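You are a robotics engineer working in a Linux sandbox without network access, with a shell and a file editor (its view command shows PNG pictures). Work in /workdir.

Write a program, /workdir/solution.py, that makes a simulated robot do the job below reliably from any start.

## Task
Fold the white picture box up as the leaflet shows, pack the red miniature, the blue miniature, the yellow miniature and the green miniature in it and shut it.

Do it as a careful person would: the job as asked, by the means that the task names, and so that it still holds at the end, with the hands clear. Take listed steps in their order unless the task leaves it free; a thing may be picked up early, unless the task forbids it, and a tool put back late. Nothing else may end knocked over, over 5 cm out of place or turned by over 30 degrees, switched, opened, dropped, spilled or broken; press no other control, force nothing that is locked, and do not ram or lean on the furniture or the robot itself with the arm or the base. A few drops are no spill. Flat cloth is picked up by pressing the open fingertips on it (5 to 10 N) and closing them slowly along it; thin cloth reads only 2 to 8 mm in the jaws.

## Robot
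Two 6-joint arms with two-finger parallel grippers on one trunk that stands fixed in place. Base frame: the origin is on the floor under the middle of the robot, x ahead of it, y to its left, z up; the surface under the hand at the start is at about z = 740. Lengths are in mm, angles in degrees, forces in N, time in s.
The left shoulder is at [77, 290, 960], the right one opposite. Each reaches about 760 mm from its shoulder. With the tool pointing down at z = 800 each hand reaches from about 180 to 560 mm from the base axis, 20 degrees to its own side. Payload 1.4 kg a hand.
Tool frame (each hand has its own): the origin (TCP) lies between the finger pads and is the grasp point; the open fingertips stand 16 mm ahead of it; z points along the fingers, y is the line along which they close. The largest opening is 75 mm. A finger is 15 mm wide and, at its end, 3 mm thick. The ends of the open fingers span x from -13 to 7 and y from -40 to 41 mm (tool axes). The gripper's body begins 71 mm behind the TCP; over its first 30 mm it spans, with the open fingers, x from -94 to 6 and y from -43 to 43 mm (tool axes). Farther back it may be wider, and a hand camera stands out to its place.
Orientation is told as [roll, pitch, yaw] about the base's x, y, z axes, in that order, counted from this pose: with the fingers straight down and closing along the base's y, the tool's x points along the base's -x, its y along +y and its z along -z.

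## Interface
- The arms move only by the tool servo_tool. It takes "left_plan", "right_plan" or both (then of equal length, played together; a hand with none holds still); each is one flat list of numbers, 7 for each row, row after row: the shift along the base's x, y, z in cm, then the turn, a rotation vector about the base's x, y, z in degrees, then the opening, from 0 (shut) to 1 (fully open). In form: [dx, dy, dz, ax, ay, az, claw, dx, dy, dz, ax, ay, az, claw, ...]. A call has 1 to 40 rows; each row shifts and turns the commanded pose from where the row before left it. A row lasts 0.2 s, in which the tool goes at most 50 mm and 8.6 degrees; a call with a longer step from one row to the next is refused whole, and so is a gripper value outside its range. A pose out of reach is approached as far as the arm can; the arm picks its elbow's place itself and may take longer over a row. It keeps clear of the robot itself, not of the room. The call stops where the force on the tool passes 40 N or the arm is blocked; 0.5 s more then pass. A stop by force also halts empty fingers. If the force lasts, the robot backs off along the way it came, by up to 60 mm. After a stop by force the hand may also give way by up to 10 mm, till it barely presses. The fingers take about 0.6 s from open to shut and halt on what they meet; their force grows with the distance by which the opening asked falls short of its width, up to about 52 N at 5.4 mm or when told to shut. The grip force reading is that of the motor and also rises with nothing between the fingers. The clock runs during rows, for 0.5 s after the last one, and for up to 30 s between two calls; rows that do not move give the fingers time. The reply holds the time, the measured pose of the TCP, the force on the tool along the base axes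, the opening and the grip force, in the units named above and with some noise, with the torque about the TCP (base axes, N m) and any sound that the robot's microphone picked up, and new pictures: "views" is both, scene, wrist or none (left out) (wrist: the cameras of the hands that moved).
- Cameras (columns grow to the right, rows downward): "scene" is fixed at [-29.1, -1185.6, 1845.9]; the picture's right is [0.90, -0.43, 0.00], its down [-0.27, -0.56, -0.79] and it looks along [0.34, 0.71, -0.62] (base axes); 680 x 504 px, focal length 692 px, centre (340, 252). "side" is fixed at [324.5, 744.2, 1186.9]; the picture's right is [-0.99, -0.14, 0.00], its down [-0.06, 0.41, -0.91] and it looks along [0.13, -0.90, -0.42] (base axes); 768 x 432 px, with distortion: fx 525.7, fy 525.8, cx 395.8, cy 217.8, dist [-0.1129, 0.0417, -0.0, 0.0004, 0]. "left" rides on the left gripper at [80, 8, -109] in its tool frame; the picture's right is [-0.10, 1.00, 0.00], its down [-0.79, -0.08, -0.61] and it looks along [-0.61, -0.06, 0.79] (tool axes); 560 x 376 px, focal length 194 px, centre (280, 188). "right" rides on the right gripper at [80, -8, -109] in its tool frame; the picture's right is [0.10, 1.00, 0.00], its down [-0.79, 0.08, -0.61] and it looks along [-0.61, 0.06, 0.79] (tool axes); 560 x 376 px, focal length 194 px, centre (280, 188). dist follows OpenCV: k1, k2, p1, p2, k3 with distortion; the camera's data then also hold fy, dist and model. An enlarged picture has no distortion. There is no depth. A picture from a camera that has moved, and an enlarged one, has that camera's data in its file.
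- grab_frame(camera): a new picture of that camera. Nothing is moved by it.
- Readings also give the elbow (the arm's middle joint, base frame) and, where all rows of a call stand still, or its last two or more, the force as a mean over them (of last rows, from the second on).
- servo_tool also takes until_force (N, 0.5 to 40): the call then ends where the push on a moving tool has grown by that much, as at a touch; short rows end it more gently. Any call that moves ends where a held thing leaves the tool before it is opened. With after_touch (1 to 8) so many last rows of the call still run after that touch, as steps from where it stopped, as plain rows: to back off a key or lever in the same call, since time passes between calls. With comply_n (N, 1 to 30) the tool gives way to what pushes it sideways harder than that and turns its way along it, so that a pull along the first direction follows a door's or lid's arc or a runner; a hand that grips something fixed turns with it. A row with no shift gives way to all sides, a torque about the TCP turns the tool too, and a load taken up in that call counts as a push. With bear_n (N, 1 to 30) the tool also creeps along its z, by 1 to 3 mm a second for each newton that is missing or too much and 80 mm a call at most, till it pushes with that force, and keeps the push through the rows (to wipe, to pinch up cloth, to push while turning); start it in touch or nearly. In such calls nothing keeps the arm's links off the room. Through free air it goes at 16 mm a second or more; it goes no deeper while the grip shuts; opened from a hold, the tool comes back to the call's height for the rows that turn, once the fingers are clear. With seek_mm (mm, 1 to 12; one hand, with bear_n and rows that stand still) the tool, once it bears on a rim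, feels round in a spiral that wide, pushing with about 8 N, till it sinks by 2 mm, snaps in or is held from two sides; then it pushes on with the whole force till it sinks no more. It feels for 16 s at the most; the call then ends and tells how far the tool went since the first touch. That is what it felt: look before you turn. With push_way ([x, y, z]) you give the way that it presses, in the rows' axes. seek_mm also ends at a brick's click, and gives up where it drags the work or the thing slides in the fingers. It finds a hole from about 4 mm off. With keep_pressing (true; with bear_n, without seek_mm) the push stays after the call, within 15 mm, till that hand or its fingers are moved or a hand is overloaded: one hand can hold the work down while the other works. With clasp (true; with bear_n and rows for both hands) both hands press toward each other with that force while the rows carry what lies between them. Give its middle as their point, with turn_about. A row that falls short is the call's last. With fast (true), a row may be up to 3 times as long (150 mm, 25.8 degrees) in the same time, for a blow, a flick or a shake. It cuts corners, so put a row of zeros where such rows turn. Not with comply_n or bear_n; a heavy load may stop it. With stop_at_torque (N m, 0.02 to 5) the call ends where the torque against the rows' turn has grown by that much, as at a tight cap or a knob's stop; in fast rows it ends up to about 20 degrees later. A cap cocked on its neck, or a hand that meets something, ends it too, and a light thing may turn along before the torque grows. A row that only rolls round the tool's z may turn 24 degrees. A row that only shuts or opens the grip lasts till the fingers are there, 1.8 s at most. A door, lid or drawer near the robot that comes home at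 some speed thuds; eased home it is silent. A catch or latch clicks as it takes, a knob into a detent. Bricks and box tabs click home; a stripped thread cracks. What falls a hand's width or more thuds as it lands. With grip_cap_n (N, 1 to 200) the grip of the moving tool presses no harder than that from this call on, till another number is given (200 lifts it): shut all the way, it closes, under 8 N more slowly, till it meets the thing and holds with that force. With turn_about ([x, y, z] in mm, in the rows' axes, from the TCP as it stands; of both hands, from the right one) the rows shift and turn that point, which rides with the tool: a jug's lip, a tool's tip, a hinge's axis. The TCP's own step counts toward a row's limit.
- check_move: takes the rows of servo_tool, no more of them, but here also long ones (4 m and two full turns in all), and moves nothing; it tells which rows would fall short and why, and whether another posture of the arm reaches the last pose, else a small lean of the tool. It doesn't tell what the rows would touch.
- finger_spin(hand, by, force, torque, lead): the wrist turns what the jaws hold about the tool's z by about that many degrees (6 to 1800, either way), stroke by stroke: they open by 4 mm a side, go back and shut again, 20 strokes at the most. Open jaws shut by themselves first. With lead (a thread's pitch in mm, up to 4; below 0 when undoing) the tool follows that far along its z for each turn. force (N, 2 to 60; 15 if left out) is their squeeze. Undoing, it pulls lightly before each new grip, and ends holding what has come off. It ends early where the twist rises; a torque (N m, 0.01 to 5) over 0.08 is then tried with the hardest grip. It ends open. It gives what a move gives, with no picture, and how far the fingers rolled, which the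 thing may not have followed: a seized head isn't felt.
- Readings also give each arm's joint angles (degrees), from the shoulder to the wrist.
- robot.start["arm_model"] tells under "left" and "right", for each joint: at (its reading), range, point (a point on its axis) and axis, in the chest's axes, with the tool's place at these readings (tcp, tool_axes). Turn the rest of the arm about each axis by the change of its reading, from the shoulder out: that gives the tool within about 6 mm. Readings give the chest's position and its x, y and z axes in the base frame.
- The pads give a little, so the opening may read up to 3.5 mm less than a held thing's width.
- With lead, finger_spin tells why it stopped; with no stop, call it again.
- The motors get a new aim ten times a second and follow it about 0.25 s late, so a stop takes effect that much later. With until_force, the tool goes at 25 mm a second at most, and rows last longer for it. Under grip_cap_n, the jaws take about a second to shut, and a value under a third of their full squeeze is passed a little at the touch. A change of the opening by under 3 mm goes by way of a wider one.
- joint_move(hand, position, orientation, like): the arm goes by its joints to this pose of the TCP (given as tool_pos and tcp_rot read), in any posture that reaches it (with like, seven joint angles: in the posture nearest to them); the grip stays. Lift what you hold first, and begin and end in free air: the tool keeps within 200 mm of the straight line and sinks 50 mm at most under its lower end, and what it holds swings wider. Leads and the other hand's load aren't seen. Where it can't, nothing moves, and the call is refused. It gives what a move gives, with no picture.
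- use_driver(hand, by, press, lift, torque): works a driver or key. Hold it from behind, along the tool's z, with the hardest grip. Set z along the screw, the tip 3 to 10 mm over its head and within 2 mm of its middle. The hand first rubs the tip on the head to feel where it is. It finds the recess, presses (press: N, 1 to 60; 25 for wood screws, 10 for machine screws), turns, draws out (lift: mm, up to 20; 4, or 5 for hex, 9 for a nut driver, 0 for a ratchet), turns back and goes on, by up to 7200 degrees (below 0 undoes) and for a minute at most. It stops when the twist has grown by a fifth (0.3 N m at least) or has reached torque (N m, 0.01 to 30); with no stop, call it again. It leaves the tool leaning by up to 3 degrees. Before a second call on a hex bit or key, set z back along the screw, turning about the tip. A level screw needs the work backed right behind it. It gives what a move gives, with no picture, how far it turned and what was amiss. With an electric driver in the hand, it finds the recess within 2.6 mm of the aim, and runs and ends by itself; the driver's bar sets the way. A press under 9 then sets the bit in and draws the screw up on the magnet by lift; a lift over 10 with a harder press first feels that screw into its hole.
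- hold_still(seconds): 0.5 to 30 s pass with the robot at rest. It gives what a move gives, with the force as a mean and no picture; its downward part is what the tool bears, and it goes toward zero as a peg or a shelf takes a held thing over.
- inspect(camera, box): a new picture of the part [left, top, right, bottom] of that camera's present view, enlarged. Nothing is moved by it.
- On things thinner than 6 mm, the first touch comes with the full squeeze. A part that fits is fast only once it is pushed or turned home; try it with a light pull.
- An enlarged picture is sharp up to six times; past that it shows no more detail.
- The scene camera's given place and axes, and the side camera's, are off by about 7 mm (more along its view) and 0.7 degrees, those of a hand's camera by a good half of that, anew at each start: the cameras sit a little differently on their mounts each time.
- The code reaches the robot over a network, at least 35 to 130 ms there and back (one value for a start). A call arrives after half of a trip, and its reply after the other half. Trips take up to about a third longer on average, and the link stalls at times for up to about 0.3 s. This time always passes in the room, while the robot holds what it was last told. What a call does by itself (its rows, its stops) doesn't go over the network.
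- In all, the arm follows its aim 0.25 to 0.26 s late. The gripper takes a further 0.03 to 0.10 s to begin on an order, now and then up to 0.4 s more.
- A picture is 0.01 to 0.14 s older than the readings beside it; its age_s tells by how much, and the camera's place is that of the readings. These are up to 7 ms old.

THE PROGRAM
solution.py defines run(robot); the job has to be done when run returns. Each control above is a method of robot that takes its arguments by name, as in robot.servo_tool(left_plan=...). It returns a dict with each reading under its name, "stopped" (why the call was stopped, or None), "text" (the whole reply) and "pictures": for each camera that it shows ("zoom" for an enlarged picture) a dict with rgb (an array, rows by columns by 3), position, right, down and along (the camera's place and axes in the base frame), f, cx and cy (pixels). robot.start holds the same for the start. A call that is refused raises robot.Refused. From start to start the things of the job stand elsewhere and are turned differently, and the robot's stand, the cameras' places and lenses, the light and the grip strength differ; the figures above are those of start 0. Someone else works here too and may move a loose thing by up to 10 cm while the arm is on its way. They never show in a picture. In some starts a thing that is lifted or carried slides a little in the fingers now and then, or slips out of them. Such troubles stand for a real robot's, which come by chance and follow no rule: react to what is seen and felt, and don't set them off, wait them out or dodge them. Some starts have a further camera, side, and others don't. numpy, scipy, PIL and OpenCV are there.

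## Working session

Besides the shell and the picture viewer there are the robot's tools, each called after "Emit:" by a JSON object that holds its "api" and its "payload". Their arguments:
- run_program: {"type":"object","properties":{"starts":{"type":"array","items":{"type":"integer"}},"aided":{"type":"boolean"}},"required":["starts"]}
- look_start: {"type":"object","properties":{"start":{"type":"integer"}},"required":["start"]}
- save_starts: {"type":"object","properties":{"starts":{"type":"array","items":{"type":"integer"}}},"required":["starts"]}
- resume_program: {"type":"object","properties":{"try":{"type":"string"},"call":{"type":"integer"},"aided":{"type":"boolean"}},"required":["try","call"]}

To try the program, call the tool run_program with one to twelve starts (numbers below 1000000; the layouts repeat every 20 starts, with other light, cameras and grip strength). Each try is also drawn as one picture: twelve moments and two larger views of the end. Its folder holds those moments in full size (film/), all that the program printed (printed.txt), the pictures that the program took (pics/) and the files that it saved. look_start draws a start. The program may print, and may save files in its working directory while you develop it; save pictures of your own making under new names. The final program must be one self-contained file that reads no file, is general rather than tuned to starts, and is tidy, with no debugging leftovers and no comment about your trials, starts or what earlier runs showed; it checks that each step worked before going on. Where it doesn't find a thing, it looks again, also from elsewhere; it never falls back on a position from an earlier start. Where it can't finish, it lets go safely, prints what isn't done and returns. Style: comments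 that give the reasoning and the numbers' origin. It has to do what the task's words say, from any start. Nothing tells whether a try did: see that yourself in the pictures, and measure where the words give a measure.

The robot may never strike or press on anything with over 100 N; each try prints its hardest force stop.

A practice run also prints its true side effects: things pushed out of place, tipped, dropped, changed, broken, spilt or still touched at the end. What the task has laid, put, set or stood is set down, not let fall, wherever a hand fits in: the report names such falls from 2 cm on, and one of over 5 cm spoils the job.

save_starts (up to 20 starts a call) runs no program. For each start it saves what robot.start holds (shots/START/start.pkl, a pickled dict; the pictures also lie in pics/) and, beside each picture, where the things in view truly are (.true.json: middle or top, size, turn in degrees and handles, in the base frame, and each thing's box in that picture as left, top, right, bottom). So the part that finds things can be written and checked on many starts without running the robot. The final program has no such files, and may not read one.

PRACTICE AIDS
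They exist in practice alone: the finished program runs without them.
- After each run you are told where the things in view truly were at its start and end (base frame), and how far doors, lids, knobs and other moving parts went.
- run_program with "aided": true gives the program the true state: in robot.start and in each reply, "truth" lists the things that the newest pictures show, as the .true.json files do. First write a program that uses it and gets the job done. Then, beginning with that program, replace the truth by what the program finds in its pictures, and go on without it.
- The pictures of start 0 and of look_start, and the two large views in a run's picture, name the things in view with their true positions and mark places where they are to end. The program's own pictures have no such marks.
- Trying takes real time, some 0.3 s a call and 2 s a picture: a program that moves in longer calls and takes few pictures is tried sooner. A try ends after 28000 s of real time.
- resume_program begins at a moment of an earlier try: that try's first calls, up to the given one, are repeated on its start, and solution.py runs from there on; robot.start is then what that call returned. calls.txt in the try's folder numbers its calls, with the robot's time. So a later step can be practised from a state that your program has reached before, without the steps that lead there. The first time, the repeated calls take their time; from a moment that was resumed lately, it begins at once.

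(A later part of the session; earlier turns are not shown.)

Emit:
{"api": "run_program", "payload": {"starts": [112,113,114,115,116,117,118,119,140,145,149,150], "aided": true}}

```text
start 112: the program ran to its end; ended at 931 s after 448 calls; force stops 0; side effects: none; picture: runs/081_start112/film.png
truly, at the start (base frame, mm): white picture box middle [334.0, 0.0, 741.0], turned 168.0 degrees; red miniature middle [590.0, 104.0, 754.0], turned -93.0 degrees; white picture box inside top [334.0, -1.0, 743.0], turned 168.0 degrees; blue miniature middle [582.0, 22.0, 754.0], turned -98.0 degrees; yellow miniature middle [574.0, -59.0, 754.0], turned -95.0 degrees; green miniature middle [566.0, -141.0, 754.0], turned -99.0 degrees; white picture box inner wall middle [366.0, 159.0, 741.0], turned to 0.0 degrees (shut 90.0, open 0.0); white picture box wall top middle [362.0, 137.0, 741.0], turned to 0.0 degrees (shut 90.0, open 0.0); white picture box front wall middle [357.0, 114.0, 741.0], turned to -0.0 degrees (shut 90.0, open 0.0); white picture box right front ear middle [249.0, 137.0, 741.0], turned to 0.0 degrees (shut 90.0, open 0.0); white picture box back wall middle [311.0, -114.0, 741.0], turned to -0.0 degrees (shut 90.0, open 0.0); white picture box left front ear middle [466.0, 93.0, 741.0], turned to 0.0 degrees (shut 90.0, open 0.0); white picture box lid middle [289.0, -222.0, 741.0], turned to 0.0 degrees (shut 90.0, open 0.0); white picture box left back ear middle [420.0, -135.0, 741.0], turned to 0.0 degrees (shut 90.0, open 0.0); white picture box right back ear middle [202.0, -91.0, 741.0], turned to 0.0 degrees (shut 90.0, open 0.0); white picture box left lid wing middle [388.0, -245.0, 741.0], turned to 0.0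 degrees (shut 90.0, open 0.0)
truly, at the end (base frame, mm): white picture box middle [380.0, 7.0, 741.0], turned 179.0 degrees; red miniature middle [414.0, -21.0, 751.0], turned -91.0 degrees; white picture box inside top [380.0, 5.0, 743.0], turned 179.0 degrees; blue miniature middle [338.0, -22.0, 751.0], turned -92.0 degrees; yellow miniature middle [418.0, 41.0, 751.0], turned -90.0 degrees; green miniature middle [343.0, 41.0, 751.0], turned -90.0 degrees; white picture box wall top middle [381.0, 100.0, 781.0], turned to 88.0 degrees (shut 90.0, open 0.0); white picture box inner wall middle [381.0, 96.0, 762.0], turned to 90.9 degrees (shut 90.0, open 0.0); white picture box front wall middle [381.0, 103.0, 761.0], turned to 89.2 degrees (shut 90.0, open 0.0); white picture box back wall middle [379.0, -91.0, 761.0], turned to 86.9 degrees (shut 90.0, open 0.0); white picture box lid flap middle [380.0, 92.0, 759.0], turned to 84.3 degrees (shut 90.0, open 0.0); white picture box lid middle [380.0, -1.0, 777.0], turned to 95.1 degrees (shut 90.0, open 0.0); white picture box right front ear middle [313.0, 101.0, 761.0], turned to 89.5 degrees (shut 90.0, open 0.0); white picture box left front ear middle [448.0, 99.0, 761.0], turned to 89.5 degrees (shut 90.0, open 0.0); white picture box right back ear middle [309.0, -86.0, 761.0], turned to 89.4 degrees (shut 90.0, open 0.0); white picture box left back ear middle [448.0, -88.0, 761.0], turned to 89.3 degrees (shut 90.0, open 0.0)
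truly, parts that move: white picture box inner wall turns from 90 (shut) to 0 (open) degrees: 0 at the start, 0 to 110.1 on the way, 90.9 at the end; white picture box wall top turns from 90 (shut) to 0 (open) degrees: 0 at the start, -0.2 to 97 on the way, 88 at the end; white picture box front wall turns from 90 (shut) to 0 (open) degrees: -0 at the start, -1.7 to 90.7 on the way, 89.2 at the end; white picture box right front ear turns from 90 (shut) to 0 (open) degrees: 0 at the start, -0.2 to 151.7 on the way, 89.5 at the end; white picture box back wall turns from 90 (shut) to 0 (open) degrees: -0 at the start, -0.1 to 90.6 on the way, 86.9 at the end; white picture box left front ear turns from 90 (shut) to 0 (open) degrees: 0 at the start, -25.6 to 146.5 on the way, 89.5 at the end; white picture box lid turns from 90 (shut) to 0 (open) degrees: 0 at the start, -2.2 to 95.1 on the way, 95.1 at the end; white picture box left back ear turns from 90 (shut) to 0 (open) degrees: 0 at the start, -26.2 to 148.2 on the way, 89.3 at the end

start 113: the program ran to its end; ended at 1006 s after 527 calls; force stops 0; side effects: none; picture: runs/081_start113/film.png
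truly, at the start (base frame, mm): white picture box middle [309.0, 164.0, 741.0], turned 158.0 degrees; red miniature middle [543.0, 68.0, 754.0], turned -90.0 degrees; white picture box inside top [308.0, 163.0, 743.0], turned 158.0 degrees; blue miniature middle [538.0, -14.0, 754.0], turned -95.0 degrees; yellow miniature middle [534.0, -96.0, 754.0], turned -92.0 degrees; green miniature middle [529.0, -177.0, 754.0], turned -96.0 degrees; white picture box left side middle [412.0, 123.0, 741.0], turned to 0.0 degrees (shut 90.0, open 0.0); white picture box front wall middle [351.0, 272.0, 741.0], turned to -0.0 degrees (shut 90.0, open 0.0); white picture box left lid wing middle [319.0, -87.0, 741.0], turned to 0.0 degrees (shut 90.0, open 0.0); white picture box wall top middle [360.0, 294.0, 741.0], turned to 0.0 degrees (shut 90.0, open 0.0); white picture box left front ear middle [455.0, 233.0, 741.0], turned to 0.0 degrees (shut 90.0, open 0.0); white picture box inner wall middle [368.0, 315.0, 741.0], turned to 0.0 degrees (shut 90.0, open 0.0); white picture box right side middle [205.0, 205.0, 741.0], turned to 0.0 degrees (shut 90.0, open 0.0); white picture box back wall middle [266.0, 56.0, 741.0], turned to -0.0 degrees (shut 90.0, open 0.0); white picture box right front ear middle [249.0, 314.0, 741.0], turned to 0.0 degrees (shut 90.0, open 0.0); white picture box left back ear middle [369.0, 16.0, 741.0], turned to 0.0 degrees (shut 90.0, open 0.0)
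truly, at the end (base frame, mm): white picture box middle [364.0, 1.0, 741.0], turned -179.0 degrees; red miniature middle [404.0, -29.0, 751.0], turned -88.0 degrees; white picture box inside top [364.0, 0.0, 743.0], turned -179.0 degrees; blue miniature middle [321.0, -38.0, 751.0], turned -88.0 degrees; yellow miniature middle [401.0, 32.0, 751.0], turned -88.0 degrees; green miniature middle [322.0, 29.0, 751.0], turned -87.0 degrees; white picture box wall top middle [363.0, 95.0, 781.0], turned to 87.9 degrees (shut 90.0, open 0.0); white picture box inner wall middle [363.0, 91.0, 762.0], turned to 91.1 degrees (shut 90.0, open 0.0); white picture box front wall middle [363.0, 98.0, 761.0], turned to 89.2 degrees (shut 90.0, open 0.0); white picture box lid flap middle [363.0, 86.0, 759.0], turned to 84.3 degrees (shut 90.0, open 0.0); white picture box back wall middle [365.0, -96.0, 761.0], turned to 86.9 degrees (shut 90.0, open 0.0); white picture box right front ear middle [295.0, 94.0, 761.0], turned to 89.5 degrees (shut 90.0, open 0.0); white picture box lid middle [364.0, -6.0, 777.0], turned to 95.1 degrees (shut 90.0, open 0.0); white picture box left front ear middle [430.0, 95.0, 761.0], turned to 89.5 degrees (shut 90.0, open 0.0); white picture box left back ear middle [434.0, -91.0, 761.0], turned to 89.4 degrees (shut 90.0, open 0.0); white picture box right lid wing middle [276.0, -5.0, 762.0], turned to 87.4 degrees (shut 90.0, open 0.0)
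truly, parts that move: white picture box left side turns from 90 (shut) to 0 (open) degrees: 0 at the start, 0 to 139.9 on the way, 89.5 at the end; white picture box front wall turns from 90 (shut) to 0 (open) degrees: -0 at the start, -0.2 to 90.8 on the way, 89.2 at the end; white picture box left lid wing turns from 90 (shut) to 0 (open) degrees: 0 at the start, -0.1 to 150.3 on the way, 88 at the end; white picture box wall top turns from 90 (shut) to 0 (open) degrees: 0 at the start, -0.5 to 97.8 on the way, 87.9 at the end; white picture box left front ear turns from 90 (shut) to 0 (open) degrees: 0 at the start, -11.8 to 147.1 on the way, 89.5 at the end; white picture box inner wall turns from 90 (shut) to 0 (open) degrees: 0 at the start, 0 to 109.2 on the way, 91.1 at the end; white picture box right side turns from 90 (shut) to 0 (open) degrees: 0 at the start, 0 to 137.1 on the way, 89.5 at the end; white picture box back wall turns from 90 (shut) to 0 (open) degrees: -0 at the start, -0.2 to 90.6 on the way, 86.9 at the end

start 114: the program ran to its end; ended at 902 s after 437 calls; force stops 2, the hardest at 40 N; side effects: none; picture: runs/081_start114/film.png
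truly, at the start (base frame, mm): white picture box middle [307.0, -116.0, 741.0], turned -166.0 degrees; red miniature middle [560.0, 106.0, 754.0], turned -98.0 degrees; white picture box inside top [307.0, -117.0, 743.0], turned -166.0 degrees; blue miniature middle [545.0, 25.0, 754.0], turned -103.0 degrees; yellow miniature middle [531.0, -56.0, 754.0], turned -100.0 degrees; green miniature middle [516.0, -136.0, 754.0], turned -104.0 degrees; white picture box back wall middle [336.0, -228.0, 741.0], turned to -0.0 degrees (shut 90.0, open 0.0); white picture box lid middle [363.0, -336.0, 741.0], turned to 0.0 degrees (shut 90.0, open 0.0); white picture box left back ear middle [443.0, -200.0, 741.0], turned to 0.0 degrees (shut 90.0, open 0.0); white picture box left lid wing middle [463.0, -313.0, 741.0], turned to 0.0 degrees (shut 90.0, open 0.0); white picture box right back ear middle [228.0, -255.0, 741.0], turned to 0.0 degrees (shut 90.0, open 0.0); white picture box right lid wing middle [265.0, -364.0, 741.0], turned to 0.0 degrees (shut 90.0, open 0.0); white picture box left side middle [415.0, -88.0, 741.0], turned to 0.0 degrees (shut 90.0, open 0.0); white picture box lid flap middle [390.0, -439.0, 741.0], turned to 0.0 degrees (shut 90.0, open 0.0); white picture box right side middle [199.0, -143.0, 741.0], turned to 0.0 degrees (shut 90.0, open 0.0); white picture box front wall middle [278.0, -3.0, 741.0], turned to -0.0 degrees (shut 90.0, open 0.0)
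truly, at the end (base frame, mm): white picture box middle [367.0, -27.0, 741.0], turned 177.0 degrees; red miniature middle [403.0, -61.0, 751.0], turned -94.0 degrees; white picture box inside top [367.0, -29.0, 743.0], turned 177.0 degrees; blue miniature middle [328.0, -60.0, 751.0], turned -91.0 degrees; yellow miniature middle [405.0, 3.0, 751.0], turned -91.0 degrees; green miniature middle [330.0, 3.0, 751.0], turned -92.0 degrees; white picture box wall top middle [371.0, 66.0, 781.0], turned to 88.1 degrees (shut 90.0, open 0.0); white picture box back wall middle [362.0, -124.0, 761.0], turned to 87.7 degrees (shut 90.0, open 0.0); white picture box front wall middle [371.0, 70.0, 761.0], turned to 89.2 degrees (shut 90.0, open 0.0); white picture box inner wall middle [371.0, 63.0, 762.0], turned to 90.9 degrees (shut 90.0, open 0.0); white picture box lid flap middle [371.0, 58.0, 759.0], turned to 85.3 degrees (shut 90.0, open 0.0); white picture box right front ear middle [303.0, 69.0, 761.0], turned to 89.5 degrees (shut 90.0, open 0.0); white picture box left back ear middle [432.0, -123.0, 761.0], turned to 90.5 degrees (shut 90.0, open 0.0); white picture box right back ear middle [293.0, -117.0, 761.0], turned to 90.6 degrees (shut 90.0, open 0.0); white picture box left front ear middle [438.0, 63.0, 761.0], turned to 89.5 degrees (shut 90.0, open 0.0); white picture box lid middle [366.0, -34.0, 777.0], turned to 94.4 degrees (shut 90.0, open 0.0)
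truly, parts that move: white picture box back wall turns from 90 (shut) to 0 (open) degrees: -0 at the start, -0.1 to 90.6 on the way, 87.7 at the end; white picture box lid turns from 90 (shut) to 0 (open) degrees: 0 at the start, -2.1 to 94.7 on the way, 94.4 at the end; white picture box left back ear turns from 90 (shut) to 0 (open) degrees: 0 at the start, -10 to 147.9 on the way, 90.5 at the end; white picture box left lid wing turns from 90 (shut) to 0 (open) degrees: 0 at the start, -0.2 to 149.5 on the way, 87.2 at the end; white picture box right back ear turns from 90 (shut) to 0 (open) degrees: 0 at the start, -3.6 to 150.5 on the way, 90.6 at the end; white picture box right lid wing turns from 90 (shut) to 0 (open) degrees: 0 at the start, 0 to 149.2 on the way, 87.8 at the end; white picture box left side turns from 90 (shut) to 0 (open) degrees: 0 at the start, 0 to 139 on the way, 89.4 at the end; white picture box lid flap turns from 90 (shut) to 0 (open) degrees: 0 at the start, -14.3 to 110.7 on the way, 85.3 at the end

start 115: the program ran to its end; ended at 1062 s after 539 calls; force stops 1, the hardest at 40 N; side effects: none; picture: runs/081_start115/film.png
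truly, at the start (base frame, mm): white picture box middle [382.0, 222.0, 741.0], turned 172.0 degrees; red miniature middle [568.0, 206.0, 754.0], turned -82.0 degrees; white picture box inside top [382.0, 220.0, 743.0], turned 172.0 degrees; blue miniature middle [575.0, 124.0, 754.0], turned -87.0 degrees; yellow miniature middle [582.0, 42.0, 754.0], turned -84.0 degrees; green miniature middle [589.0, -40.0, 754.0], turned -88.0 degrees; white picture box right side middle [272.0, 238.0, 741.0], turned to 0.0 degrees (shut 90.0, open 0.0); white picture box front wall middle [399.0, 337.0, 741.0], turned to -0.0 degrees (shut 90.0, open 0.0); white picture box right front ear middle [289.0, 354.0, 741.0], turned to 0.0 degrees (shut 90.0, open 0.0); white picture box wall top middle [402.0, 360.0, 741.0], turned to 0.0 degrees (shut 90.0, open 0.0); white picture box back wall middle [365.0, 107.0, 741.0], turned to -0.0 degrees (shut 90.0, open 0.0); white picture box right back ear middle [256.0, 124.0, 741.0], turned to 0.0 degrees (shut 90.0, open 0.0); white picture box inner wall middle [405.0, 382.0, 741.0], turned to 0.0 degrees (shut 90.0, open 0.0); white picture box left side middle [492.0, 206.0, 741.0], turned to 0.0 degrees (shut 90.0, open 0.0); white picture box left front ear middle [509.0, 322.0, 741.0], turned to 0.0 degrees (shut 90.0, open 0.0); white picture box left back ear middle [475.0, 92.0, 741.0], turned to 0.0 degrees (shut 90.0, open 0.0)
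truly, at the end (base frame, mm): white picture box middle [383.0, 42.0, 741.0], turned 179.0 degrees; red miniature middle [419.0, 12.0, 751.0], turned -92.0 degrees; white picture box inside top [383.0, 41.0, 743.0], turned 179.0 degrees; blue miniature middle [341.0, 7.0, 751.0], turned -90.0 degrees; yellow miniature middle [419.0, 74.0, 751.0], turned -92.0 degrees; green miniature middle [344.0, 69.0, 751.0], turned -90.0 degrees; white picture box wall top middle [385.0, 136.0, 781.0], turned to 87.4 degrees (shut 90.0, open 0.0); white picture box inner wall middle [385.0, 132.0, 762.0], turned to 91.6 degrees (shut 90.0, open 0.0); white picture box front wall middle [385.0, 139.0, 761.0], turned to 89.2 degrees (shut 90.0, open 0.0); white picture box lid flap middle [384.0, 128.0, 759.0], turned to 84.9 degrees (shut 90.0, open 0.0); white picture box back wall middle [381.0, -55.0, 761.0], turned to 87.5 degrees (shut 90.0, open 0.0); white picture box lid middle [383.0, 36.0, 777.0], turned to 94.6 degrees (shut 90.0, open 0.0); white picture box right front ear middle [317.0, 137.0, 761.0], turned to 89.5 degrees (shut 90.0, open 0.0); white picture box left front ear middle [452.0, 135.0, 761.0], turned to 89.5 degrees (shut 90.0, open 0.0); white picture box right back ear middle [312.0, -49.0, 761.0], turned to 90.2 degrees (shut 90.0, open 0.0); white picture box left back ear middle [450.0, -52.0, 761.0], turned to 90.2 degrees (shut 90.0, open 0.0)
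truly, parts that move: white picture box right side turns from 90 (shut) to 0 (open) degrees: 0 at the start, 0 to 134.3 on the way, 89.4 at the end; white picture box front wall turns from 90 (shut) to 0 (open) degrees: -0 at the start, -0.1 to 90.8 on the way, 89.2 at the end; white picture box right front ear turns from 90 (shut) to 0 (open) degrees: 0 at the start, -0.4 to 151.7 on the way, 89.5 at the end; white picture box wall top turns from 90 (shut) to 0 (open) degrees: 0 at the start, -0.7 to 97.4 on the way, 87.4 at the end; white picture box back wall turns from 90 (shut) to 0 (open) degrees: -0 at the start, -0.8 to 90.6 on the way, 87.5 at the end; white picture box right back ear turns from 90 (shut) to 0 (open) degrees: 0 at the start, -0.4 to 153.1 on the way, 90.2 at the end; white picture box inner wall turns from 90 (shut) to 0 (open) degrees: 0 at the start, 0 to 110 on the way, 91.6 at the end; white picture box left side turns from 90 (shut) to 0 (open) degrees: 0 at the start, 0 to 138.5 on the way, 89.4 at the end

start 116: the program ran to its end; ended at 931 s after 470 calls; force stops 0; side effects: none; picture: runs/081_start116/film.png
truly, at the start (base frame, mm): white picture box middle [449.0, 42.0, 741.0], turned 175.0 degrees; red miniature middle [635.0, 53.0, 754.0], turned -92.0 degrees; white picture box inside top [449.0, 41.0, 743.0], turned 175.0 degrees; blue miniature middle [627.0, -29.0, 754.0], turned -97.0 degrees; yellow miniature middle [620.0, -110.0, 754.0], turned -94.0 degrees; green miniature middle [613.0, -192.0, 754.0], turned -98.0 degrees; white picture box right lid wing middle [327.0, -178.0, 741.0], turned to 0.0 degrees (shut 90.0, open 0.0); white picture box lid middle [429.0, -184.0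, 741.0], turned to 0.0 degrees (shut 90.0, open 0.0); white picture box lid flap middle [420.0, -290.0, 741.0], turned to 0.0 degrees (shut 90.0, open 0.0); white picture box right back ear middle [328.0, -63.0, 741.0], turned to 0.0 degrees (shut 90.0, open 0.0); white picture box right side middle [338.0, 52.0, 741.0], turned to 0.0 degrees (shut 90.0, open 0.0); white picture box right front ear middle [348.0, 169.0, 741.0], turned to 0.0 degrees (shut 90.0, open 0.0); white picture box back wall middle [439.0, -73.0, 741.0], turned to -0.0 degrees (shut 90.0, open 0.0); white picture box left lid wing middle [530.0, -195.0, 741.0], turned to 0.0 degrees (shut 90.0, open 0.0); white picture box front wall middle [459.0, 158.0, 741.0], turned to -0.0 degrees (shut 90.0, open 0.0); white picture box wall top middle [461.0, 181.0, 741.0], turned to 0.0 degrees (shut 90.0, open 0.0)
truly, at the end (base frame, mm): white picture box middle [456.0, -6.0, 741.0], turned 179.0 degrees; red miniature middle [490.0, -42.0, 751.0], turned -89.0 degrees; white picture box inside top [456.0, -7.0, 743.0], turned 179.0 degrees; blue miniature middle [411.0, -41.0, 751.0], turned -87.0 degrees; yellow miniature middle [494.0, 22.0, 751.0], turned -88.0 degrees; green miniature middle [613.0, -193.0, 754.0], turned -98.0 degrees; white picture box left lid wing middle [541.0, -194.0, 838.0], turned to 88.8 degrees (shut 90.0, open 0.0); white picture box left back ear middle [524.0, -100.0, 761.0], turned to 87.5 degrees (shut 90.0, open 0.0); white picture box lid middle [454.0, -202.0, 825.0], turned to 13.3 degrees (shut 90.0, open 0.0); drying board middle [624.0, -70.0, 743.0], turned -95.0 degrees; white picture box back wall middle [455.0, -119.0, 752.0], turned to 30.6 degrees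 (shut 90.0, open 0.0); white picture box lid flap middle [453.0, -262.0, 903.0], turned to 65.8 degrees (shut 90.0, open 0.0); white picture box left side middle [548.0, -7.0, 761.0], turned to 89.0 degrees (shut 90.0, open 0.0); white picture box right lid wing middle [366.0, -192.0, 838.0], turned to 87.3 degrees (shut 90.0, open 0.0); white picture box right back ear middle [385.0, -98.0, 761.0], turned to 89.6 degrees (shut 90.0, open 0.0); picture box leaflet middle [829.0, -86.0, 873.0], turned -94.0 degrees
truly, parts that move: white picture box right lid wing turns from 90 (shut) to 0 (open) degrees: 0 at the start, 0 to 149.1 on the way, 87.3 at the end; white picture box lid turns from 90 (shut) to 0 (open) degrees: 0 at the start, -2.5 to 36.7 on the way, 13.3 at the end; white picture box lid flap turns from 90 (shut) to 0 (open) degrees: 0 at the start, -15.7 to 111.9 on the way, 65.8 at the end; white picture box right back ear turns from 90 (shut) to 0 (open) degrees: 0 at the start, -4 to 152.2 on the way, 89.6 at the end; white picture box right side turns from 90 (shut) to 0 (open) degrees: 0 at the start, 0 to 135.5 on the way, 89 at the end; white picture box right front ear turns from 90 (shut) to 0 (open) degrees: 0 at the start, -2.5 to 149.6 on the way, 89.5 at the end; white picture box back wall turns from 90 (shut) to 0 (open) degrees: -0 at the start, -0.2 to 81.2 on the way, 30.6 at the end; white picture box left lid wing turns from 90 (shut) to 0 (open) degrees: 0 at the start, -0.1 to 150.3 on the way, 88.8 at the end
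Trouble: the green miniature has moved.
Trouble: the green miniature has moved.
Trouble: the green miniature has moved.
Trouble: the green miniature has moved.
Trouble: the green miniature has moved.
Trouble: the green miniature has moved.

start 117: the program ran to its end; ended at 1091 s after 564 calls; force stops 0; side effects: none; picture: runs/081_start117/film.png
truly, at the start (base frame, mm): white picture box middle [396.0, 97.0, 741.0], turned -178.0 degrees; red miniature middle [594.0, 114.0, 754.0], turned -93.0 degrees; white picture box inside top [396.0, 95.0, 743.0], turned -178.0 degrees; blue miniature middle [586.0, 32.0, 754.0], turned -98.0 degrees; yellow miniature middle [578.0, -49.0, 754.0], turned -95.0 degrees; green miniature middle [570.0, -131.0, 754.0], turned -99.0 degrees; white picture box right front ear middle [282.0, 210.0, 741.0], turned to 0.0 degrees (shut 90.0, open 0.0); white picture box front wall middle [393.0, 213.0, 741.0], turned to -0.0 degrees (shut 90.0, open 0.0); white picture box wall top middle [392.0, 236.0, 741.0], turned to 0.0 degrees (shut 90.0, open 0.0); white picture box inner wall middle [391.0, 258.0, 741.0], turned to 0.0 degrees (shut 90.0, open 0.0); white picture box right lid wing middle [302.0, -137.0, 741.0], turned to 0.0 degrees (shut 90.0, open 0.0); white picture box lid middle [404.0, -131.0, 741.0], turned to 0.0 degrees (shut 90.0, open 0.0); white picture box right side middle [285.0, 93.0, 741.0], turned to 0.0 degrees (shut 90.0, open 0.0); white picture box right back ear middle [289.0, -22.0, 741.0], turned to 0.0 degrees (shut 90.0, open 0.0); white picture box back wall middle [400.0, -20.0, 741.0], turned to -0.0 degrees (shut 90.0, open 0.0); white picture box left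 front ear middle [503.0, 217.0, 741.0], turned to 0.0 degrees (shut 90.0, open 0.0)
truly, at the end (base frame, mm): white picture box middle [381.0, 3.0, 741.0], turned -180.0 degrees; red miniature middle [421.0, -31.0, 751.0], turned -88.0 degrees; white picture box inside top [381.0, 2.0, 743.0], turned -180.0 degrees; blue miniature middle [339.0, -37.0, 751.0], turned -89.0 degrees; yellow miniature middle [416.0, 33.0, 751.0], turned -88.0 degrees; green miniature middle [343.0, 31.0, 751.0], turned -89.0 degrees; white picture box wall top middle [381.0, 97.0, 781.0], turned to 87.1 degrees (shut 90.0, open 0.0); white picture box inner wall middle [381.0, 93.0, 762.0], turned to 91.8 degrees (shut 90.0, open 0.0); white picture box front wall middle [380.0, 100.0, 761.0], turned to 89.2 degrees (shut 90.0, open 0.0); white picture box lid flap middle [381.0, 88.0, 759.0], turned to 84.8 degrees (shut 90.0, open 0.0); white picture box back wall middle [382.0, -94.0, 761.0], turned to 87.3 degrees (shut 90.0, open 0.0); white picture box right front ear middle [313.0, 96.0, 761.0], turned to 89.5 degrees (shut 90.0, open 0.0); white picture box lid middle [381.0, -4.0, 777.0], turned to 94.8 degrees (shut 90.0, open 0.0); white picture box left front ear middle [448.0, 97.0, 761.0], turned to 89.5 degrees (shut 90.0, open 0.0); white picture box right back ear middle [313.0, -91.0, 761.0], turned to 90.0 degrees (shut 90.0, open 0.0); white picture box left back ear middle [451.0, -89.0, 761.0], turned to 89.9 degrees (shut 90.0, open 0.0)
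truly, parts that move: white picture box right front ear turns from 90 (shut) to 0 (open) degrees: 0 at the start, -0.4 to 150.1 on the way, 89.5 at the end; white picture box front wall turns from 90 (shut) to 0 (open) degrees: -0 at the start, -0.1 to 90.8 on the way, 89.2 at the end; white picture box wall top turns from 90 (shut) to 0 (open) degrees: 0 at the start, -0.5 to 96.8 on the way, 87.1 at the end; white picture box inner wall turns from 90 (shut) to 0 (open) degrees: 0 at the start, 0 to 109.8 on the way, 91.8 at the end; white picture box right lid wing turns from 90 (shut) to 0 (open) degrees: 0 at the start, 0 to 148 on the way, 87.1 at the end; white picture box lid turns from 90 (shut) to 0 (open) degrees: 0 at the start, -0.9 to 94.8 on the way, 94.8 at the end; white picture box right side turns from 90 (shut) to 0 (open) degrees: 0 at the start, 0 to 134 on the way, 89.4 at the end; white picture box right back ear turns from 90 (shut) to 0 (open) degrees: 0 at the start, 0 to 153.8 on the way, 90 at the end

start 118: the program ran to its end; ended at 880 s after 436 calls; force stops 0; side effects: none; picture: runs/081_start118/film.png
truly, at the start (base frame, mm): white picture box middle [327.0, 167.0, 741.0], turned -169.0 degrees; red miniature middle [553.0, -229.0, 754.0], turned 97.0 degrees; white picture box inside top [327.0, 165.0, 743.0], turned -169.0 degrees; blue miniature middle [548.0, -147.0, 754.0], turned 92.0 degrees; yellow miniature middle [543.0, -65.0, 754.0], turned 95.0 degrees; green miniature middle [538.0, 17.0, 754.0], turned 91.0 degrees; white picture box left side middle [436.0, 187.0, 741.0], turned to 0.0 degrees (shut 90.0, open 0.0); white picture box front wall middle [305.0, 281.0, 741.0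], turned to -0.0 degrees (shut 90.0, open 0.0); white picture box wall top middle [301.0, 304.0, 741.0], turned to 0.0 degrees (shut 90.0, open 0.0); white picture box left front ear middle [414.0, 303.0, 741.0], turned to 0.0 degrees (shut 90.0, open 0.0); white picture box right side middle [218.0, 146.0, 741.0], turned to 0.0 degrees (shut 90.0, open 0.0); white picture box inner wall middle [297.0, 326.0, 741.0], turned to 0.0 degrees (shut 90.0, open 0.0); white picture box back wall middle [349.0, 53.0, 741.0], turned to -0.0 degrees (shut 90.0, open 0.0); white picture box left back ear middle [457.0, 74.0, 741.0], turned to 0.0 degrees (shut 90.0, open 0.0); white picture box right front ear middle [196.0, 262.0, 741.0], turned to 0.0 degrees (shut 90.0, open 0.0); white picture box right back ear middle [240.0, 33.0, 741.0], turned to 0.0 degrees (shut 90.0, open 0.0)
truly, at the end (base frame, mm): white picture box middle [377.0, -10.0, 741.0], turned 179.0 degrees; red miniature middle [413.0, -43.0, 751.0], turned 90.0 degrees; white picture box inside top [377.0, -12.0, 743.0], turned 179.0 degrees; blue miniature middle [336.0, -40.0, 751.0], turned 91.0 degrees; yellow miniature middle [413.0, 21.0, 751.0], turned 91.0 degrees; green miniature middle [335.0, 29.0, 751.0], turned 86.0 degrees; white picture box wall top middle [379.0, 84.0, 781.0], turned to 87.7 degrees (shut 90.0, open 0.0); white picture box inner wall middle [379.0, 80.0, 762.0], turned to 91.3 degrees (shut 90.0, open 0.0); white picture box front wall middle [379.0, 87.0, 761.0], turned to 89.2 degrees (shut 90.0, open 0.0); white picture box lid flap middle [379.0, 75.0, 759.0], turned to 84.3 degrees (shut 90.0, open 0.0); white picture box back wall middle [376.0, -108.0, 761.0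], turned to 86.9 degrees (shut 90.0, open 0.0); white picture box lid middle [377.0, -17.0, 777.0], turned to 95.1 degrees (shut 90.0, open 0.0); white picture box left front ear middle [446.0, 82.0, 761.0], turned to 89.5 degrees (shut 90.0, open 0.0); white picture box right front ear middle [311.0, 85.0, 761.0], turned to 89.5 degrees (shut 90.0, open 0.0); white picture box right back ear middle [307.0, -102.0, 761.0], turned to 89.3 degrees (shut 90.0, open 0.0); white picture box left back ear middle [445.0, -105.0, 761.0], turned to 89.3 degrees (shut 90.0, open 0.0)
truly, parts that move: white picture box left side turns from 90 (shut) to 0 (open) degrees: 0 at the start, 0 to 138.6 on the way, 89.5 at the end; white picture box front wall turns from 90 (shut) to 0 (open) degrees: -0 at the start, -0.2 to 90.8 on the way, 89.2 at the end; white picture box wall top turns from 90 (shut) to 0 (open) degrees: 0 at the start, -0.4 to 97.7 on the way, 87.7 at the end; white picture box left front ear turns from 90 (shut) to 0 (open) degrees: 0 at the start, -9 to 146.9 on the way, 89.5 at the end; white picture box right side turns from 90 (shut) to 0 (open) degrees: 0 at the start, 0 to 138.8 on the way, 89.5 at the end; white picture box inner wall turns from 90 (shut) to 0 (open) degrees: 0 at the start, 0 to 110.3 on the way, 91.3 at the end; white picture box back wall turns from 90 (shut) to 0 (open) degrees: -0 at the start, -0.3 to 90.6 on the way, 86.9 at the end; white picture box left back ear turns from 90 (shut) to 0 (open) degrees: 0 at the start, -9 to 150.1 on the way, 89.3 at the end

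start 119: the program ran to its end; ended at 855 s after 438 calls; force stops 0; side effects: none; picture: runs/081_start119/film.png
truly, at the start (base frame, mm): white picture box middle [312.0, 11.0, 741.0], turned 155.0 degrees; red miniature middle [558.0, 151.0, 754.0], turned -93.0 degrees; white picture box inside top [312.0, 9.0, 743.0], turned 155.0 degrees; blue miniature middle [549.0, 69.0, 754.0], turned -98.0 degrees; yellow miniature middle [541.0, -12.0, 754.0], turned -95.0 degrees; green miniature middle [532.0, -94.0, 754.0], turned -99.0 degrees; white picture box back wall middle [264.0, -95.0, 741.0], turned to -0.0 degrees (shut 90.0, open 0.0); white picture box left back ear middle [365.0, -140.0, 741.0], turned to 0.0 degrees (shut 90.0, open 0.0); white picture box left side middle [414.0, -36.0, 741.0], turned to 0.0 degrees (shut 90.0, open 0.0); white picture box right front ear middle [260.0, 164.0, 741.0], turned to 0.0 degrees (shut 90.0, open 0.0); white picture box lid middle [218.0, -196.0, 741.0], turned to 0.0 degrees (shut 90.0, open 0.0); white picture box front wall middle [361.0, 116.0, 741.0], turned to -0.0 degrees (shut 90.0, open 0.0); white picture box left lid wing middle [310.0, -241.0, 741.0], turned to 0.0 degrees (shut 90.0, open 0.0); white picture box wall top middle [370.0, 137.0, 741.0], turned to 0.0 degrees (shut 90.0, open 0.0); white picture box inner wall middle [380.0, 158.0, 741.0], turned to 0.0 degrees (shut 90.0, open 0.0); white picture box right back ear middle [164.0, -48.0, 741.0], turned to 0.0 degrees (shut 90.0, open 0.0)
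truly, at the end (base frame, mm): white picture box middle [373.0, 17.0, 741.0], turned 179.0 degrees; red miniature middle [415.0, -15.0, 751.0], turned -91.0 degrees; white picture box inside top [373.0, 15.0, 743.0], turned 179.0 degrees; blue miniature middle [334.0, -17.0, 751.0], turned -91.0 degrees; yellow miniature middle [412.0, 47.0, 751.0], turned -90.0 degrees; green miniature middle [337.0, 47.0, 751.0], turned -91.0 degrees; white picture box wall top middle [375.0, 110.0, 781.0], turned to 88.5 degrees (shut 90.0, open 0.0); white picture box inner wall middle [375.0, 106.0, 762.0], turned to 90.5 degrees (shut 90.0, open 0.0); white picture box front wall middle [375.0, 114.0, 761.0], turned to 89.2 degrees (shut 90.0, open 0.0); white picture box lid flap middle [375.0, 102.0, 759.0], turned to 85.1 degrees (shut 90.0, open 0.0); white picture box back wall middle [372.0, -81.0, 761.0], turned to 87.5 degrees (shut 90.0, open 0.0); white picture box lid middle [373.0, 10.0, 777.0], turned to 94.5 degrees (shut 90.0, open 0.0); white picture box right front ear middle [307.0, 111.0, 761.0], turned to 89.5 degrees (shut 90.0, open 0.0); white picture box left front ear middle [442.0, 109.0, 761.0], turned to 89.5 degrees (shut 90.0, open 0.0); white picture box right back ear middle [303.0, -75.0, 761.0], turned to 90.3 degrees (shut 90.0, open 0.0); white picture box left back ear middle [441.0, -77.0, 761.0], turned to 90.3 degrees (shut 90.0, open 0.0)
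truly, parts that move: white picture box back wall turns from 90 (shut) to 0 (open) degrees: -0 at the start, -0.1 to 90.6 on the way, 87.5 at the end; white picture box left back ear turns from 90 (shut) to 0 (open) degrees: 0 at the start, -23.7 to 147.1 on the way, 90.3 at the end; white picture box left side turns from 90 (shut) to 0 (open) degrees: 0 at the start, 0 to 145.8 on the way, 89.4 at the end; white picture box right front ear turns from 90 (shut) to 0 (open) degrees: 0 at the start, -1.1 to 148.9 on the way, 89.5 at the end; white picture box lid turns from 90 (shut) to 0 (open) degrees: 0 at the start, -2.1 to 94.5 on the way, 94.5 at the end; white picture box front wall turns from 90 (shut) to 0 (open) degrees: -0 at the start, -1.7 to 90.7 on the way, 89.2 at the end; white picture box left lid wing turns from 90 (shut) to 0 (open) degrees: 0 at the start, -0.9 to 147.3 on the way, 87.5 at the end; white picture box wall top turns from 90 (shut) to 0 (open) degrees: 0 at the start, -0.2 to 96.3 on the way, 88.5 at the end

start 140: the program ran to its end; ended at 975 s after 494 calls; force stops 0; side effects: none; picture: runs/081_start140/film.png
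truly, at the start (base frame, mm): white picture box middle [405.0, 65.0, 741.0], turned -173.0 degrees; red miniature middle [628.0, -98.0, 754.0], turned 94.0 degrees; white picture box inside top [406.0, 64.0, 743.0], turned -173.0 degrees; blue miniature middle [626.0, -16.0, 754.0], turned 89.0 degrees; yellow miniature middle [624.0, 66.0, 754.0], turned 92.0 degrees; green miniature middle [622.0, 148.0, 754.0], turned 88.0 degrees; white picture box right lid wing middle [332.0, -175.0, 741.0], turned to 0.0 degrees (shut 90.0, open 0.0); white picture box right back ear middle [310.0, -63.0, 741.0], turned to 0.0 degrees (shut 90.0, open 0.0); white picture box lid middle [433.0, -160.0, 741.0], turned to 0.0 degrees (shut 90.0, open 0.0); white picture box back wall middle [420.0, -50.0, 741.0], turned to -0.0 degrees (shut 90.0, open 0.0); white picture box right side middle [295.0, 52.0, 741.0], turned to 0.0 degrees (shut 90.0, open 0.0); white picture box lid flap middle [446.0, -266.0, 741.0], turned to 0.0 degrees (shut 90.0, open 0.0); white picture box right front ear middle [281.0, 168.0, 741.0], turned to 0.0 degrees (shut 90.0, open 0.0); white picture box left lid wing middle [535.0, -150.0, 741.0], turned to 0.0 degrees (shut 90.0, open 0.0); white picture box left back ear middle [530.0, -36.0, 741.0], turned to 0.0 degrees (shut 90.0, open 0.0); white picture box front wall middle [391.0, 181.0, 741.0], turned to -0.0 degrees (shut 90.0, open 0.0)
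truly, at the end (base frame, mm): white picture box middle [365.0, 26.0, 741.0], turned -178.0 degrees; red miniature middle [406.0, -6.0, 751.0], turned 94.0 degrees; white picture box inside top [365.0, 25.0, 743.0], turned -178.0 degrees; blue miniature middle [323.0, -9.0, 751.0], turned 95.0 degrees; yellow miniature middle [401.0, 60.0, 751.0], turned 89.0 degrees; green miniature middle [323.0, 61.0, 751.0], turned 91.0 degrees; white picture box wall top middle [362.0, 120.0, 781.0], turned to 87.7 degrees (shut 90.0, open 0.0); white picture box inner wall middle [363.0, 116.0, 762.0], turned to 91.2 degrees (shut 90.0, open 0.0); white picture box front wall middle [362.0, 123.0, 761.0], turned to 89.2 degrees (shut 90.0, open 0.0); white picture box lid flap middle [363.0, 111.0, 759.0], turned to 84.4 degrees (shut 90.0, open 0.0); white picture box back wall middle [368.0, -71.0, 761.0], turned to 87.0 degrees (shut 90.0, open 0.0); white picture box lid middle [366.0, 19.0, 777.0], turned to 95.1 degrees (shut 90.0, open 0.0); white picture box right front ear middle [295.0, 118.0, 761.0], turned to 89.5 degrees (shut 90.0, open 0.0); white picture box left front ear middle [430.0, 122.0, 761.0], turned to 89.5 degrees (shut 90.0, open 0.0); white picture box right back ear middle [299.0, -69.0, 761.0], turned to 89.5 degrees (shut 90.0, open 0.0); white picture box left back ear middle [438.0, -65.0, 761.0], turned to 89.5 degrees (shut 90.0, open 0.0)
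truly, parts that move: white picture box right lid wing turns from 90 (shut) to 0 (open) degrees: 0 at the start, 0 to 148 on the way, 87.5 at the end; white picture box right back ear turns from 90 (shut) to 0 (open) degrees: 0 at the start, -1.3 to 152.6 on the way, 89.5 at the end; white picture box lid turns from 90 (shut) to 0 (open) degrees: 0 at the start, -1.5 to 95.2 on the way, 95.1 at the end; white picture box back wall turns from 90 (shut) to 0 (open) degrees: -0 at the start, -0.2 to 87 on the way, 87 at the end; white picture box right side turns from 90 (shut) to 0 (open) degrees: 0 at the start, 0 to 134.7 on the way, 89.5 at the end; white picture box lid flap turns from 90 (shut) to 0 (open) degrees: 0 at the start, -14.8 to 112.1 on the way, 84.4 at the end; white picture box right front ear turns from 90 (shut) to 0 (open) degrees: 0 at the start, -1.1 to 150.1 on the way, 89.5 at the end; white picture box left lid wing turns from 90 (shut) to 0 (open) degrees: 0 at the start, -1.1 to 148.3 on the way, 87.4 at the end

start 145: the program ran to its end; ended at 920 s after 484 calls; force stops 0; side effects: none; picture: runs/081_start145/film.png
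truly, at the start (base frame, mm): white picture box middle [312.0, 2.0, 741.0], turned -174.0 degrees; red miniature middle [540.0, 29.0, 754.0], turned -92.0 degrees; white picture box inside top [312.0, 1.0, 743.0], turned -174.0 degrees; blue miniature middle [533.0, -53.0, 754.0], turned -97.0 degrees; yellow miniature middle [526.0, -135.0, 754.0], turned -94.0 degrees; green miniature middle [519.0, -216.0, 754.0], turned -98.0 degrees; white picture box front wall middle [299.0, 118.0, 741.0], turned to -0.0 degrees (shut 90.0, open 0.0); white picture box wall top middle [297.0, 141.0, 741.0], turned to 0.0 degrees (shut 90.0, open 0.0); white picture box right front ear middle [189.0, 107.0, 741.0], turned to 0.0 degrees (shut 90.0, open 0.0); white picture box right lid wing middle [235.0, -237.0, 741.0], turned to 0.0 degrees (shut 90.0, open 0.0); white picture box inner wall middle [294.0, 163.0, 741.0], turned to 0.0 degrees (shut 90.0, open 0.0); white picture box lid middle [336.0, -224.0, 741.0], turned to 0.0 degrees (shut 90.0, open 0.0); white picture box right side middle [201.0, -10.0, 741.0], turned to 0.0 degrees (shut 90.0, open 0.0); white picture box right back ear middle [214.0, -124.0, 741.0], turned to 0.0 degrees (shut 90.0, open 0.0); white picture box back wall middle [324.0, -113.0, 741.0], turned to -0.0 degrees (shut 90.0, open 0.0); white picture box left front ear middle [409.0, 131.0, 741.0], turned to 0.0 degrees (shut 90.0, open 0.0)
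truly, at the end (base frame, mm): white picture box middle [367.0, -2.0, 741.0], turned 180.0 degrees; red miniature middle [405.0, -34.0, 751.0], turned -90.0 degrees; white picture box inside top [367.0, -4.0, 743.0], turned 180.0 degrees; blue miniature middle [326.0, -34.0, 751.0], turned -89.0 degrees; yellow miniature middle [405.0, 29.0, 751.0], turned -90.0 degrees; green miniature middle [325.0, 29.0, 751.0], turned -89.0 degrees; white picture box wall top middle [367.0, 91.0, 781.0], turned to 88.5 degrees (shut 90.0, open 0.0); white picture box inner wall middle [367.0, 87.0, 762.0], turned to 90.5 degrees (shut 90.0, open 0.0); white picture box front wall middle [367.0, 95.0, 761.0], turned to 89.2 degrees (shut 90.0, open 0.0); white picture box lid flap middle [367.0, 83.0, 759.0], turned to 84.4 degrees (shut 90.0, open 0.0); white picture box left front ear middle [434.0, 91.0, 761.0], turned to 89.5 degrees (shut 90.0, open 0.0); white picture box lid middle [367.0, -9.0, 777.0], turned to 95.0 degrees (shut 90.0, open 0.0); white picture box back wall middle [366.0, -100.0, 761.0], turned to 87.0 degrees (shut 90.0, open 0.0); white picture box right front ear middle [300.0, 91.0, 761.0], turned to 89.5 degrees (shut 90.0, open 0.0); white picture box left back ear middle [436.0, -96.0, 761.0], turned to 89.6 degrees (shut 90.0, open 0.0); white picture box right back ear middle [297.0, -95.0, 761.0], turned to 89.6 degrees (shut 90.0, open 0.0)
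truly, parts that move: white picture box front wall turns from 90 (shut) to 0 (open) degrees: -0 at the start, -0.1 to 90.8 on the way, 89.2 at the end; white picture box wall top turns from 90 (shut) to 0 (open) degrees: 0 at the start, -0.5 to 98.1 on the way, 88.5 at the end; white picture box right front ear turns from 90 (shut) to 0 (open) degrees: 0 at the start, -1.9 to 151.1 on the way, 89.5 at the end; white picture box right lid wing turns from 90 (shut) to 0 (open) degrees: 0 at the start, 0 to 148.7 on the way, 87.2 at the end; white picture box inner wall turns from 90 (shut) to 0 (open) degrees: 0 at the start, 0 to 105 on the way, 90.5 at the end; white picture box lid turns from 90 (shut) to 0 (open) degrees: 0 at the start, -0.9 to 95.1 on the way, 95 at the end; white picture box right side turns from 90 (shut) to 0 (open) degrees: 0 at the start, 0 to 135.2 on the way, 89.5 at the end; white picture box right back ear turns from 90 (shut) to 0 (open) degrees: 0 at the start, -1.9 to 153.8 on the way, 89.6 at the end

start 149: the program ran to its end; ended at 910 s after 475 calls; force stops 0; side effects: none; picture: runs/081_start149/film.png
truly, at the start (base frame, mm): white picture box middle [303.0, 6.0, 741.0], turned 178.0 degrees; red miniature middle [537.0, 141.0, 754.0], turned -91.0 degrees; white picture box inside top [303.0, 4.0, 743.0], turned 178.0 degrees; blue miniature middle [532.0, 59.0, 754.0], turned -96.0 degrees; yellow miniature middle [526.0, -22.0, 754.0], turned -93.0 degrees; green miniature middle [521.0, -104.0, 754.0], turned -97.0 degrees; white picture box inner wall middle [308.0, 167.0, 741.0], turned to 0.0 degrees (shut 90.0, open 0.0); white picture box wall top middle [307.0, 145.0, 741.0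], turned to 0.0 degrees (shut 90.0, open 0.0); white picture box left back ear middle [410.0, -113.0, 741.0], turned to 0.0 degrees (shut 90.0, open 0.0); white picture box left lid wing middle [398.0, -227.0, 741.0], turned to 0.0 degrees (shut 90.0, open 0.0); white picture box front wall middle [306.0, 122.0, 741.0], turned to -0.0 degrees (shut 90.0, open 0.0); white picture box back wall middle [299.0, -110.0, 741.0], turned to -0.0 degrees (shut 90.0, open 0.0); white picture box lid middle [296.0, -221.0, 741.0], turned to 0.0 degrees (shut 90.0, open 0.0); white picture box left front ear middle [417.0, 120.0, 741.0], turned to 0.0 degrees (shut 90.0, open 0.0); white picture box left side middle [414.0, 2.0, 741.0], turned to 0.0 degrees (shut 90.0, open 0.0); white picture box right lid wing middle [194.0, -221.0, 741.0], turned to 0.0 degrees (shut 90.0, open 0.0)
truly, at the end (base frame, mm): white picture box middle [364.0, 12.0, 741.0], turned 180.0 degrees; red miniature middle [402.0, -18.0, 751.0], turned -89.0 degrees; white picture box inside top [364.0, 10.0, 743.0], turned 180.0 degrees; blue miniature middle [322.0, -17.0, 751.0], turned -90.0 degrees; yellow miniature middle [402.0, 47.0, 751.0], turned -88.0 degrees; green miniature middle [326.0, 47.0, 751.0], turned -89.0 degrees; white picture box wall top middle [365.0, 105.0, 781.0], turned to 89.2 degrees (shut 90.0, open 0.0); white picture box inner wall middle [365.0, 101.0, 761.0], turned to 89.7 degrees (shut 90.0, open 0.0); white picture box front wall middle [365.0, 108.0, 761.0], turned to 89.2 degrees (shut 90.0, open 0.0); white picture box lid flap middle [365.0, 97.0, 759.0], turned to 84.5 degrees (shut 90.0, open 0.0); white picture box lid middle [364.0, 5.0, 777.0], turned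 to 94.9 degrees (shut 90.0, open 0.0); white picture box back wall middle [364.0, -86.0, 761.0], turned to 87.1 degrees (shut 90.0, open 0.0); white picture box left front ear middle [432.0, 105.0, 761.0], turned to 89.5 degrees (shut 90.0, open 0.0); white picture box right front ear middle [297.0, 105.0, 761.0], turned to 89.5 degrees (shut 90.0, open 0.0); white picture box left back ear middle [433.0, -82.0, 761.0], turned to 89.7 degrees (shut 90.0, open 0.0); white picture box right back ear middle [294.0, -81.0, 761.0], turned to 89.7 degrees (shut 90.0, open 0.0)
truly, parts that move: white picture box inner wall turns from 90 (shut) to 0 (open) degrees: 0 at the start, 0 to 110.2 on the way, 89.7 at the end; white picture box wall top turns from 90 (shut) to 0 (open) degrees: 0 at the start, -0.4 to 97.2 on the way, 89.2 at the end; white picture box left back ear turns from 90 (shut) to 0 (open) degrees: 0 at the start, -13.5 to 148.4 on the way, 89.7 at the end; white picture box left lid wing turns from 90 (shut) to 0 (open) degrees: 0 at the start, -0.6 to 147.2 on the way, 87.2 at the end; white picture box front wall turns from 90 (shut) to 0 (open) degrees: -0 at the start, -0.1 to 90.8 on the way, 89.2 at the end; white picture box back wall turns from 90 (shut) to 0 (open) degrees: -0 at the start, -0.9 to 90.6 on the way, 87.1 at the end; white picture box lid turns from 90 (shut) to 0 (open) degrees: 0 at the start, -0.3 to 95 on the way, 94.9 at the end; white picture box left front ear turns from 90 (shut) to 0 (open) degrees: 0 at the start, -13.6 to 147.2 on the way, 89.5 at the end

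start 150: the program ran to its end; ended at 898 s after 440 calls; force stops 0; side effects: none; picture: runs/081_start150/film.png
truly, at the start (base frame, mm): white picture box middle [325.0, 48.0, 741.0], turned -176.0 degrees; red miniature middle [558.0, -174.0, 754.0], turned 102.0 degrees; white picture box inside top [325.0, 46.0, 743.0], turned -176.0 degrees; blue miniature middle [546.0, -93.0, 754.0], turned 97.0 degrees; yellow miniature middle [534.0, -12.0, 754.0], turned 100.0 degrees; green miniature middle [522.0, 69.0, 754.0], turned 96.0 degrees; white picture box front wall middle [316.0, 164.0, 741.0], turned to -0.0 degrees (shut 90.0, open 0.0); white picture box lid middle [342.0, -179.0, 741.0], turned to 0.0 degrees (shut 90.0, open 0.0); white picture box lid flap middle [351.0, -285.0, 741.0], turned to 0.0 degrees (shut 90.0, open 0.0); white picture box wall top middle [314.0, 186.0, 741.0], turned to 0.0 degrees (shut 90.0, open 0.0); white picture box left lid wing middle [444.0, -174.0, 741.0], turned to 0.0 degrees (shut 90.0, open 0.0); white picture box inner wall middle [312.0, 209.0, 741.0], turned to 0.0 degrees (shut 90.0, open 0.0); white picture box right front ear middle [205.0, 156.0, 741.0], turned to 0.0 degrees (shut 90.0, open 0.0); white picture box right side middle [214.0, 39.0, 741.0], turned to 0.0 degrees (shut 90.0, open 0.0); white picture box left front ear middle [426.0, 173.0, 741.0], turned to 0.0 degrees (shut 90.0, open 0.0); white picture box left side middle [435.0, 56.0, 741.0], turned to 0.0 degrees (shut 90.0, open 0.0)
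truly, at the end (base frame, mm): white picture box middle [369.0, 0.0, 741.0], turned -179.0 degrees; red miniature middle [406.0, -30.0, 751.0], turned 91.0 degrees; white picture box inside top [369.0, -2.0, 743.0], turned -179.0 degrees; blue miniature middle [329.0, -33.0, 751.0], turned 91.0 degrees; yellow miniature middle [406.0, 35.0, 751.0], turned 90.0 degrees; green miniature middle [327.0, 34.0, 751.0], turned 90.0 degrees; white picture box wall top middle [367.0, 93.0, 781.0], turned to 88.4 degrees (shut 90.0, open 0.0); white picture box inner wall middle [367.0, 89.0, 762.0], turned to 90.5 degrees (shut 90.0, open 0.0); white picture box front wall middle [367.0, 97.0, 761.0], turned to 89.2 degrees (shut 90.0, open 0.0); white picture box back wall middle [371.0, -98.0, 761.0], turned to 86.9 degrees (shut 90.0, open 0.0); white picture box lid flap middle [367.0, 85.0, 759.0], turned to 84.3 degrees (shut 90.0, open 0.0); white picture box lid middle [369.0, -7.0, 777.0], turned to 95.1 degrees (shut 90.0, open 0.0); white picture box right front ear middle [300.0, 92.0, 761.0], turned to 89.5 degrees (shut 90.0, open 0.0); white picture box left front ear middle [435.0, 95.0, 761.0], turned to 89.5 degrees (shut 90.0, open 0.0); white picture box right back ear middle [302.0, -95.0, 761.0], turned to 89.4 degrees (shut 90.0, open 0.0); white picture box left back ear middle [441.0, -92.0, 761.0], turned to 89.3 degrees (shut 90.0, open 0.0)
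truly, parts that move: white picture box front wall turns from 90 (shut) to 0 (open) degrees: -0 at the start, -0.2 to 90.8 on the way, 89.2 at the end; white picture box lid turns from 90 (shut) to 0 (open) degrees: 0 at the start, -0.5 to 95.2 on the way, 95.1 at the end; white picture box lid flap turns from 90 (shut) to 0 (open) degrees: 0 at the start, -13.9 to 111.4 on the way, 84.3 at the end; white picture box wall top turns from 90 (shut) to 0 (open) degrees: 0 at the start, -0.4 to 97.9 on the way, 88.4 at the end; white picture box left lid wing turns from 90 (shut) to 0 (open) degrees: 0 at the start, -0.4 to 149.7 on the way, 88.6 at the end; white picture box inner wall turns from 90 (shut) to 0 (open) degrees: 0 at the start, 0 to 110.2 on the way, 90.5 at the end; white picture box right front ear turns from 90 (shut) to 0 (open) degrees: 0 at the start, -1.5 to 153 on the way, 89.5 at the end; white picture box right side turns from 90 (shut) to 0 (open) degrees: 0 at the start, 0 to 135 on the way, 89.5 at the end
```

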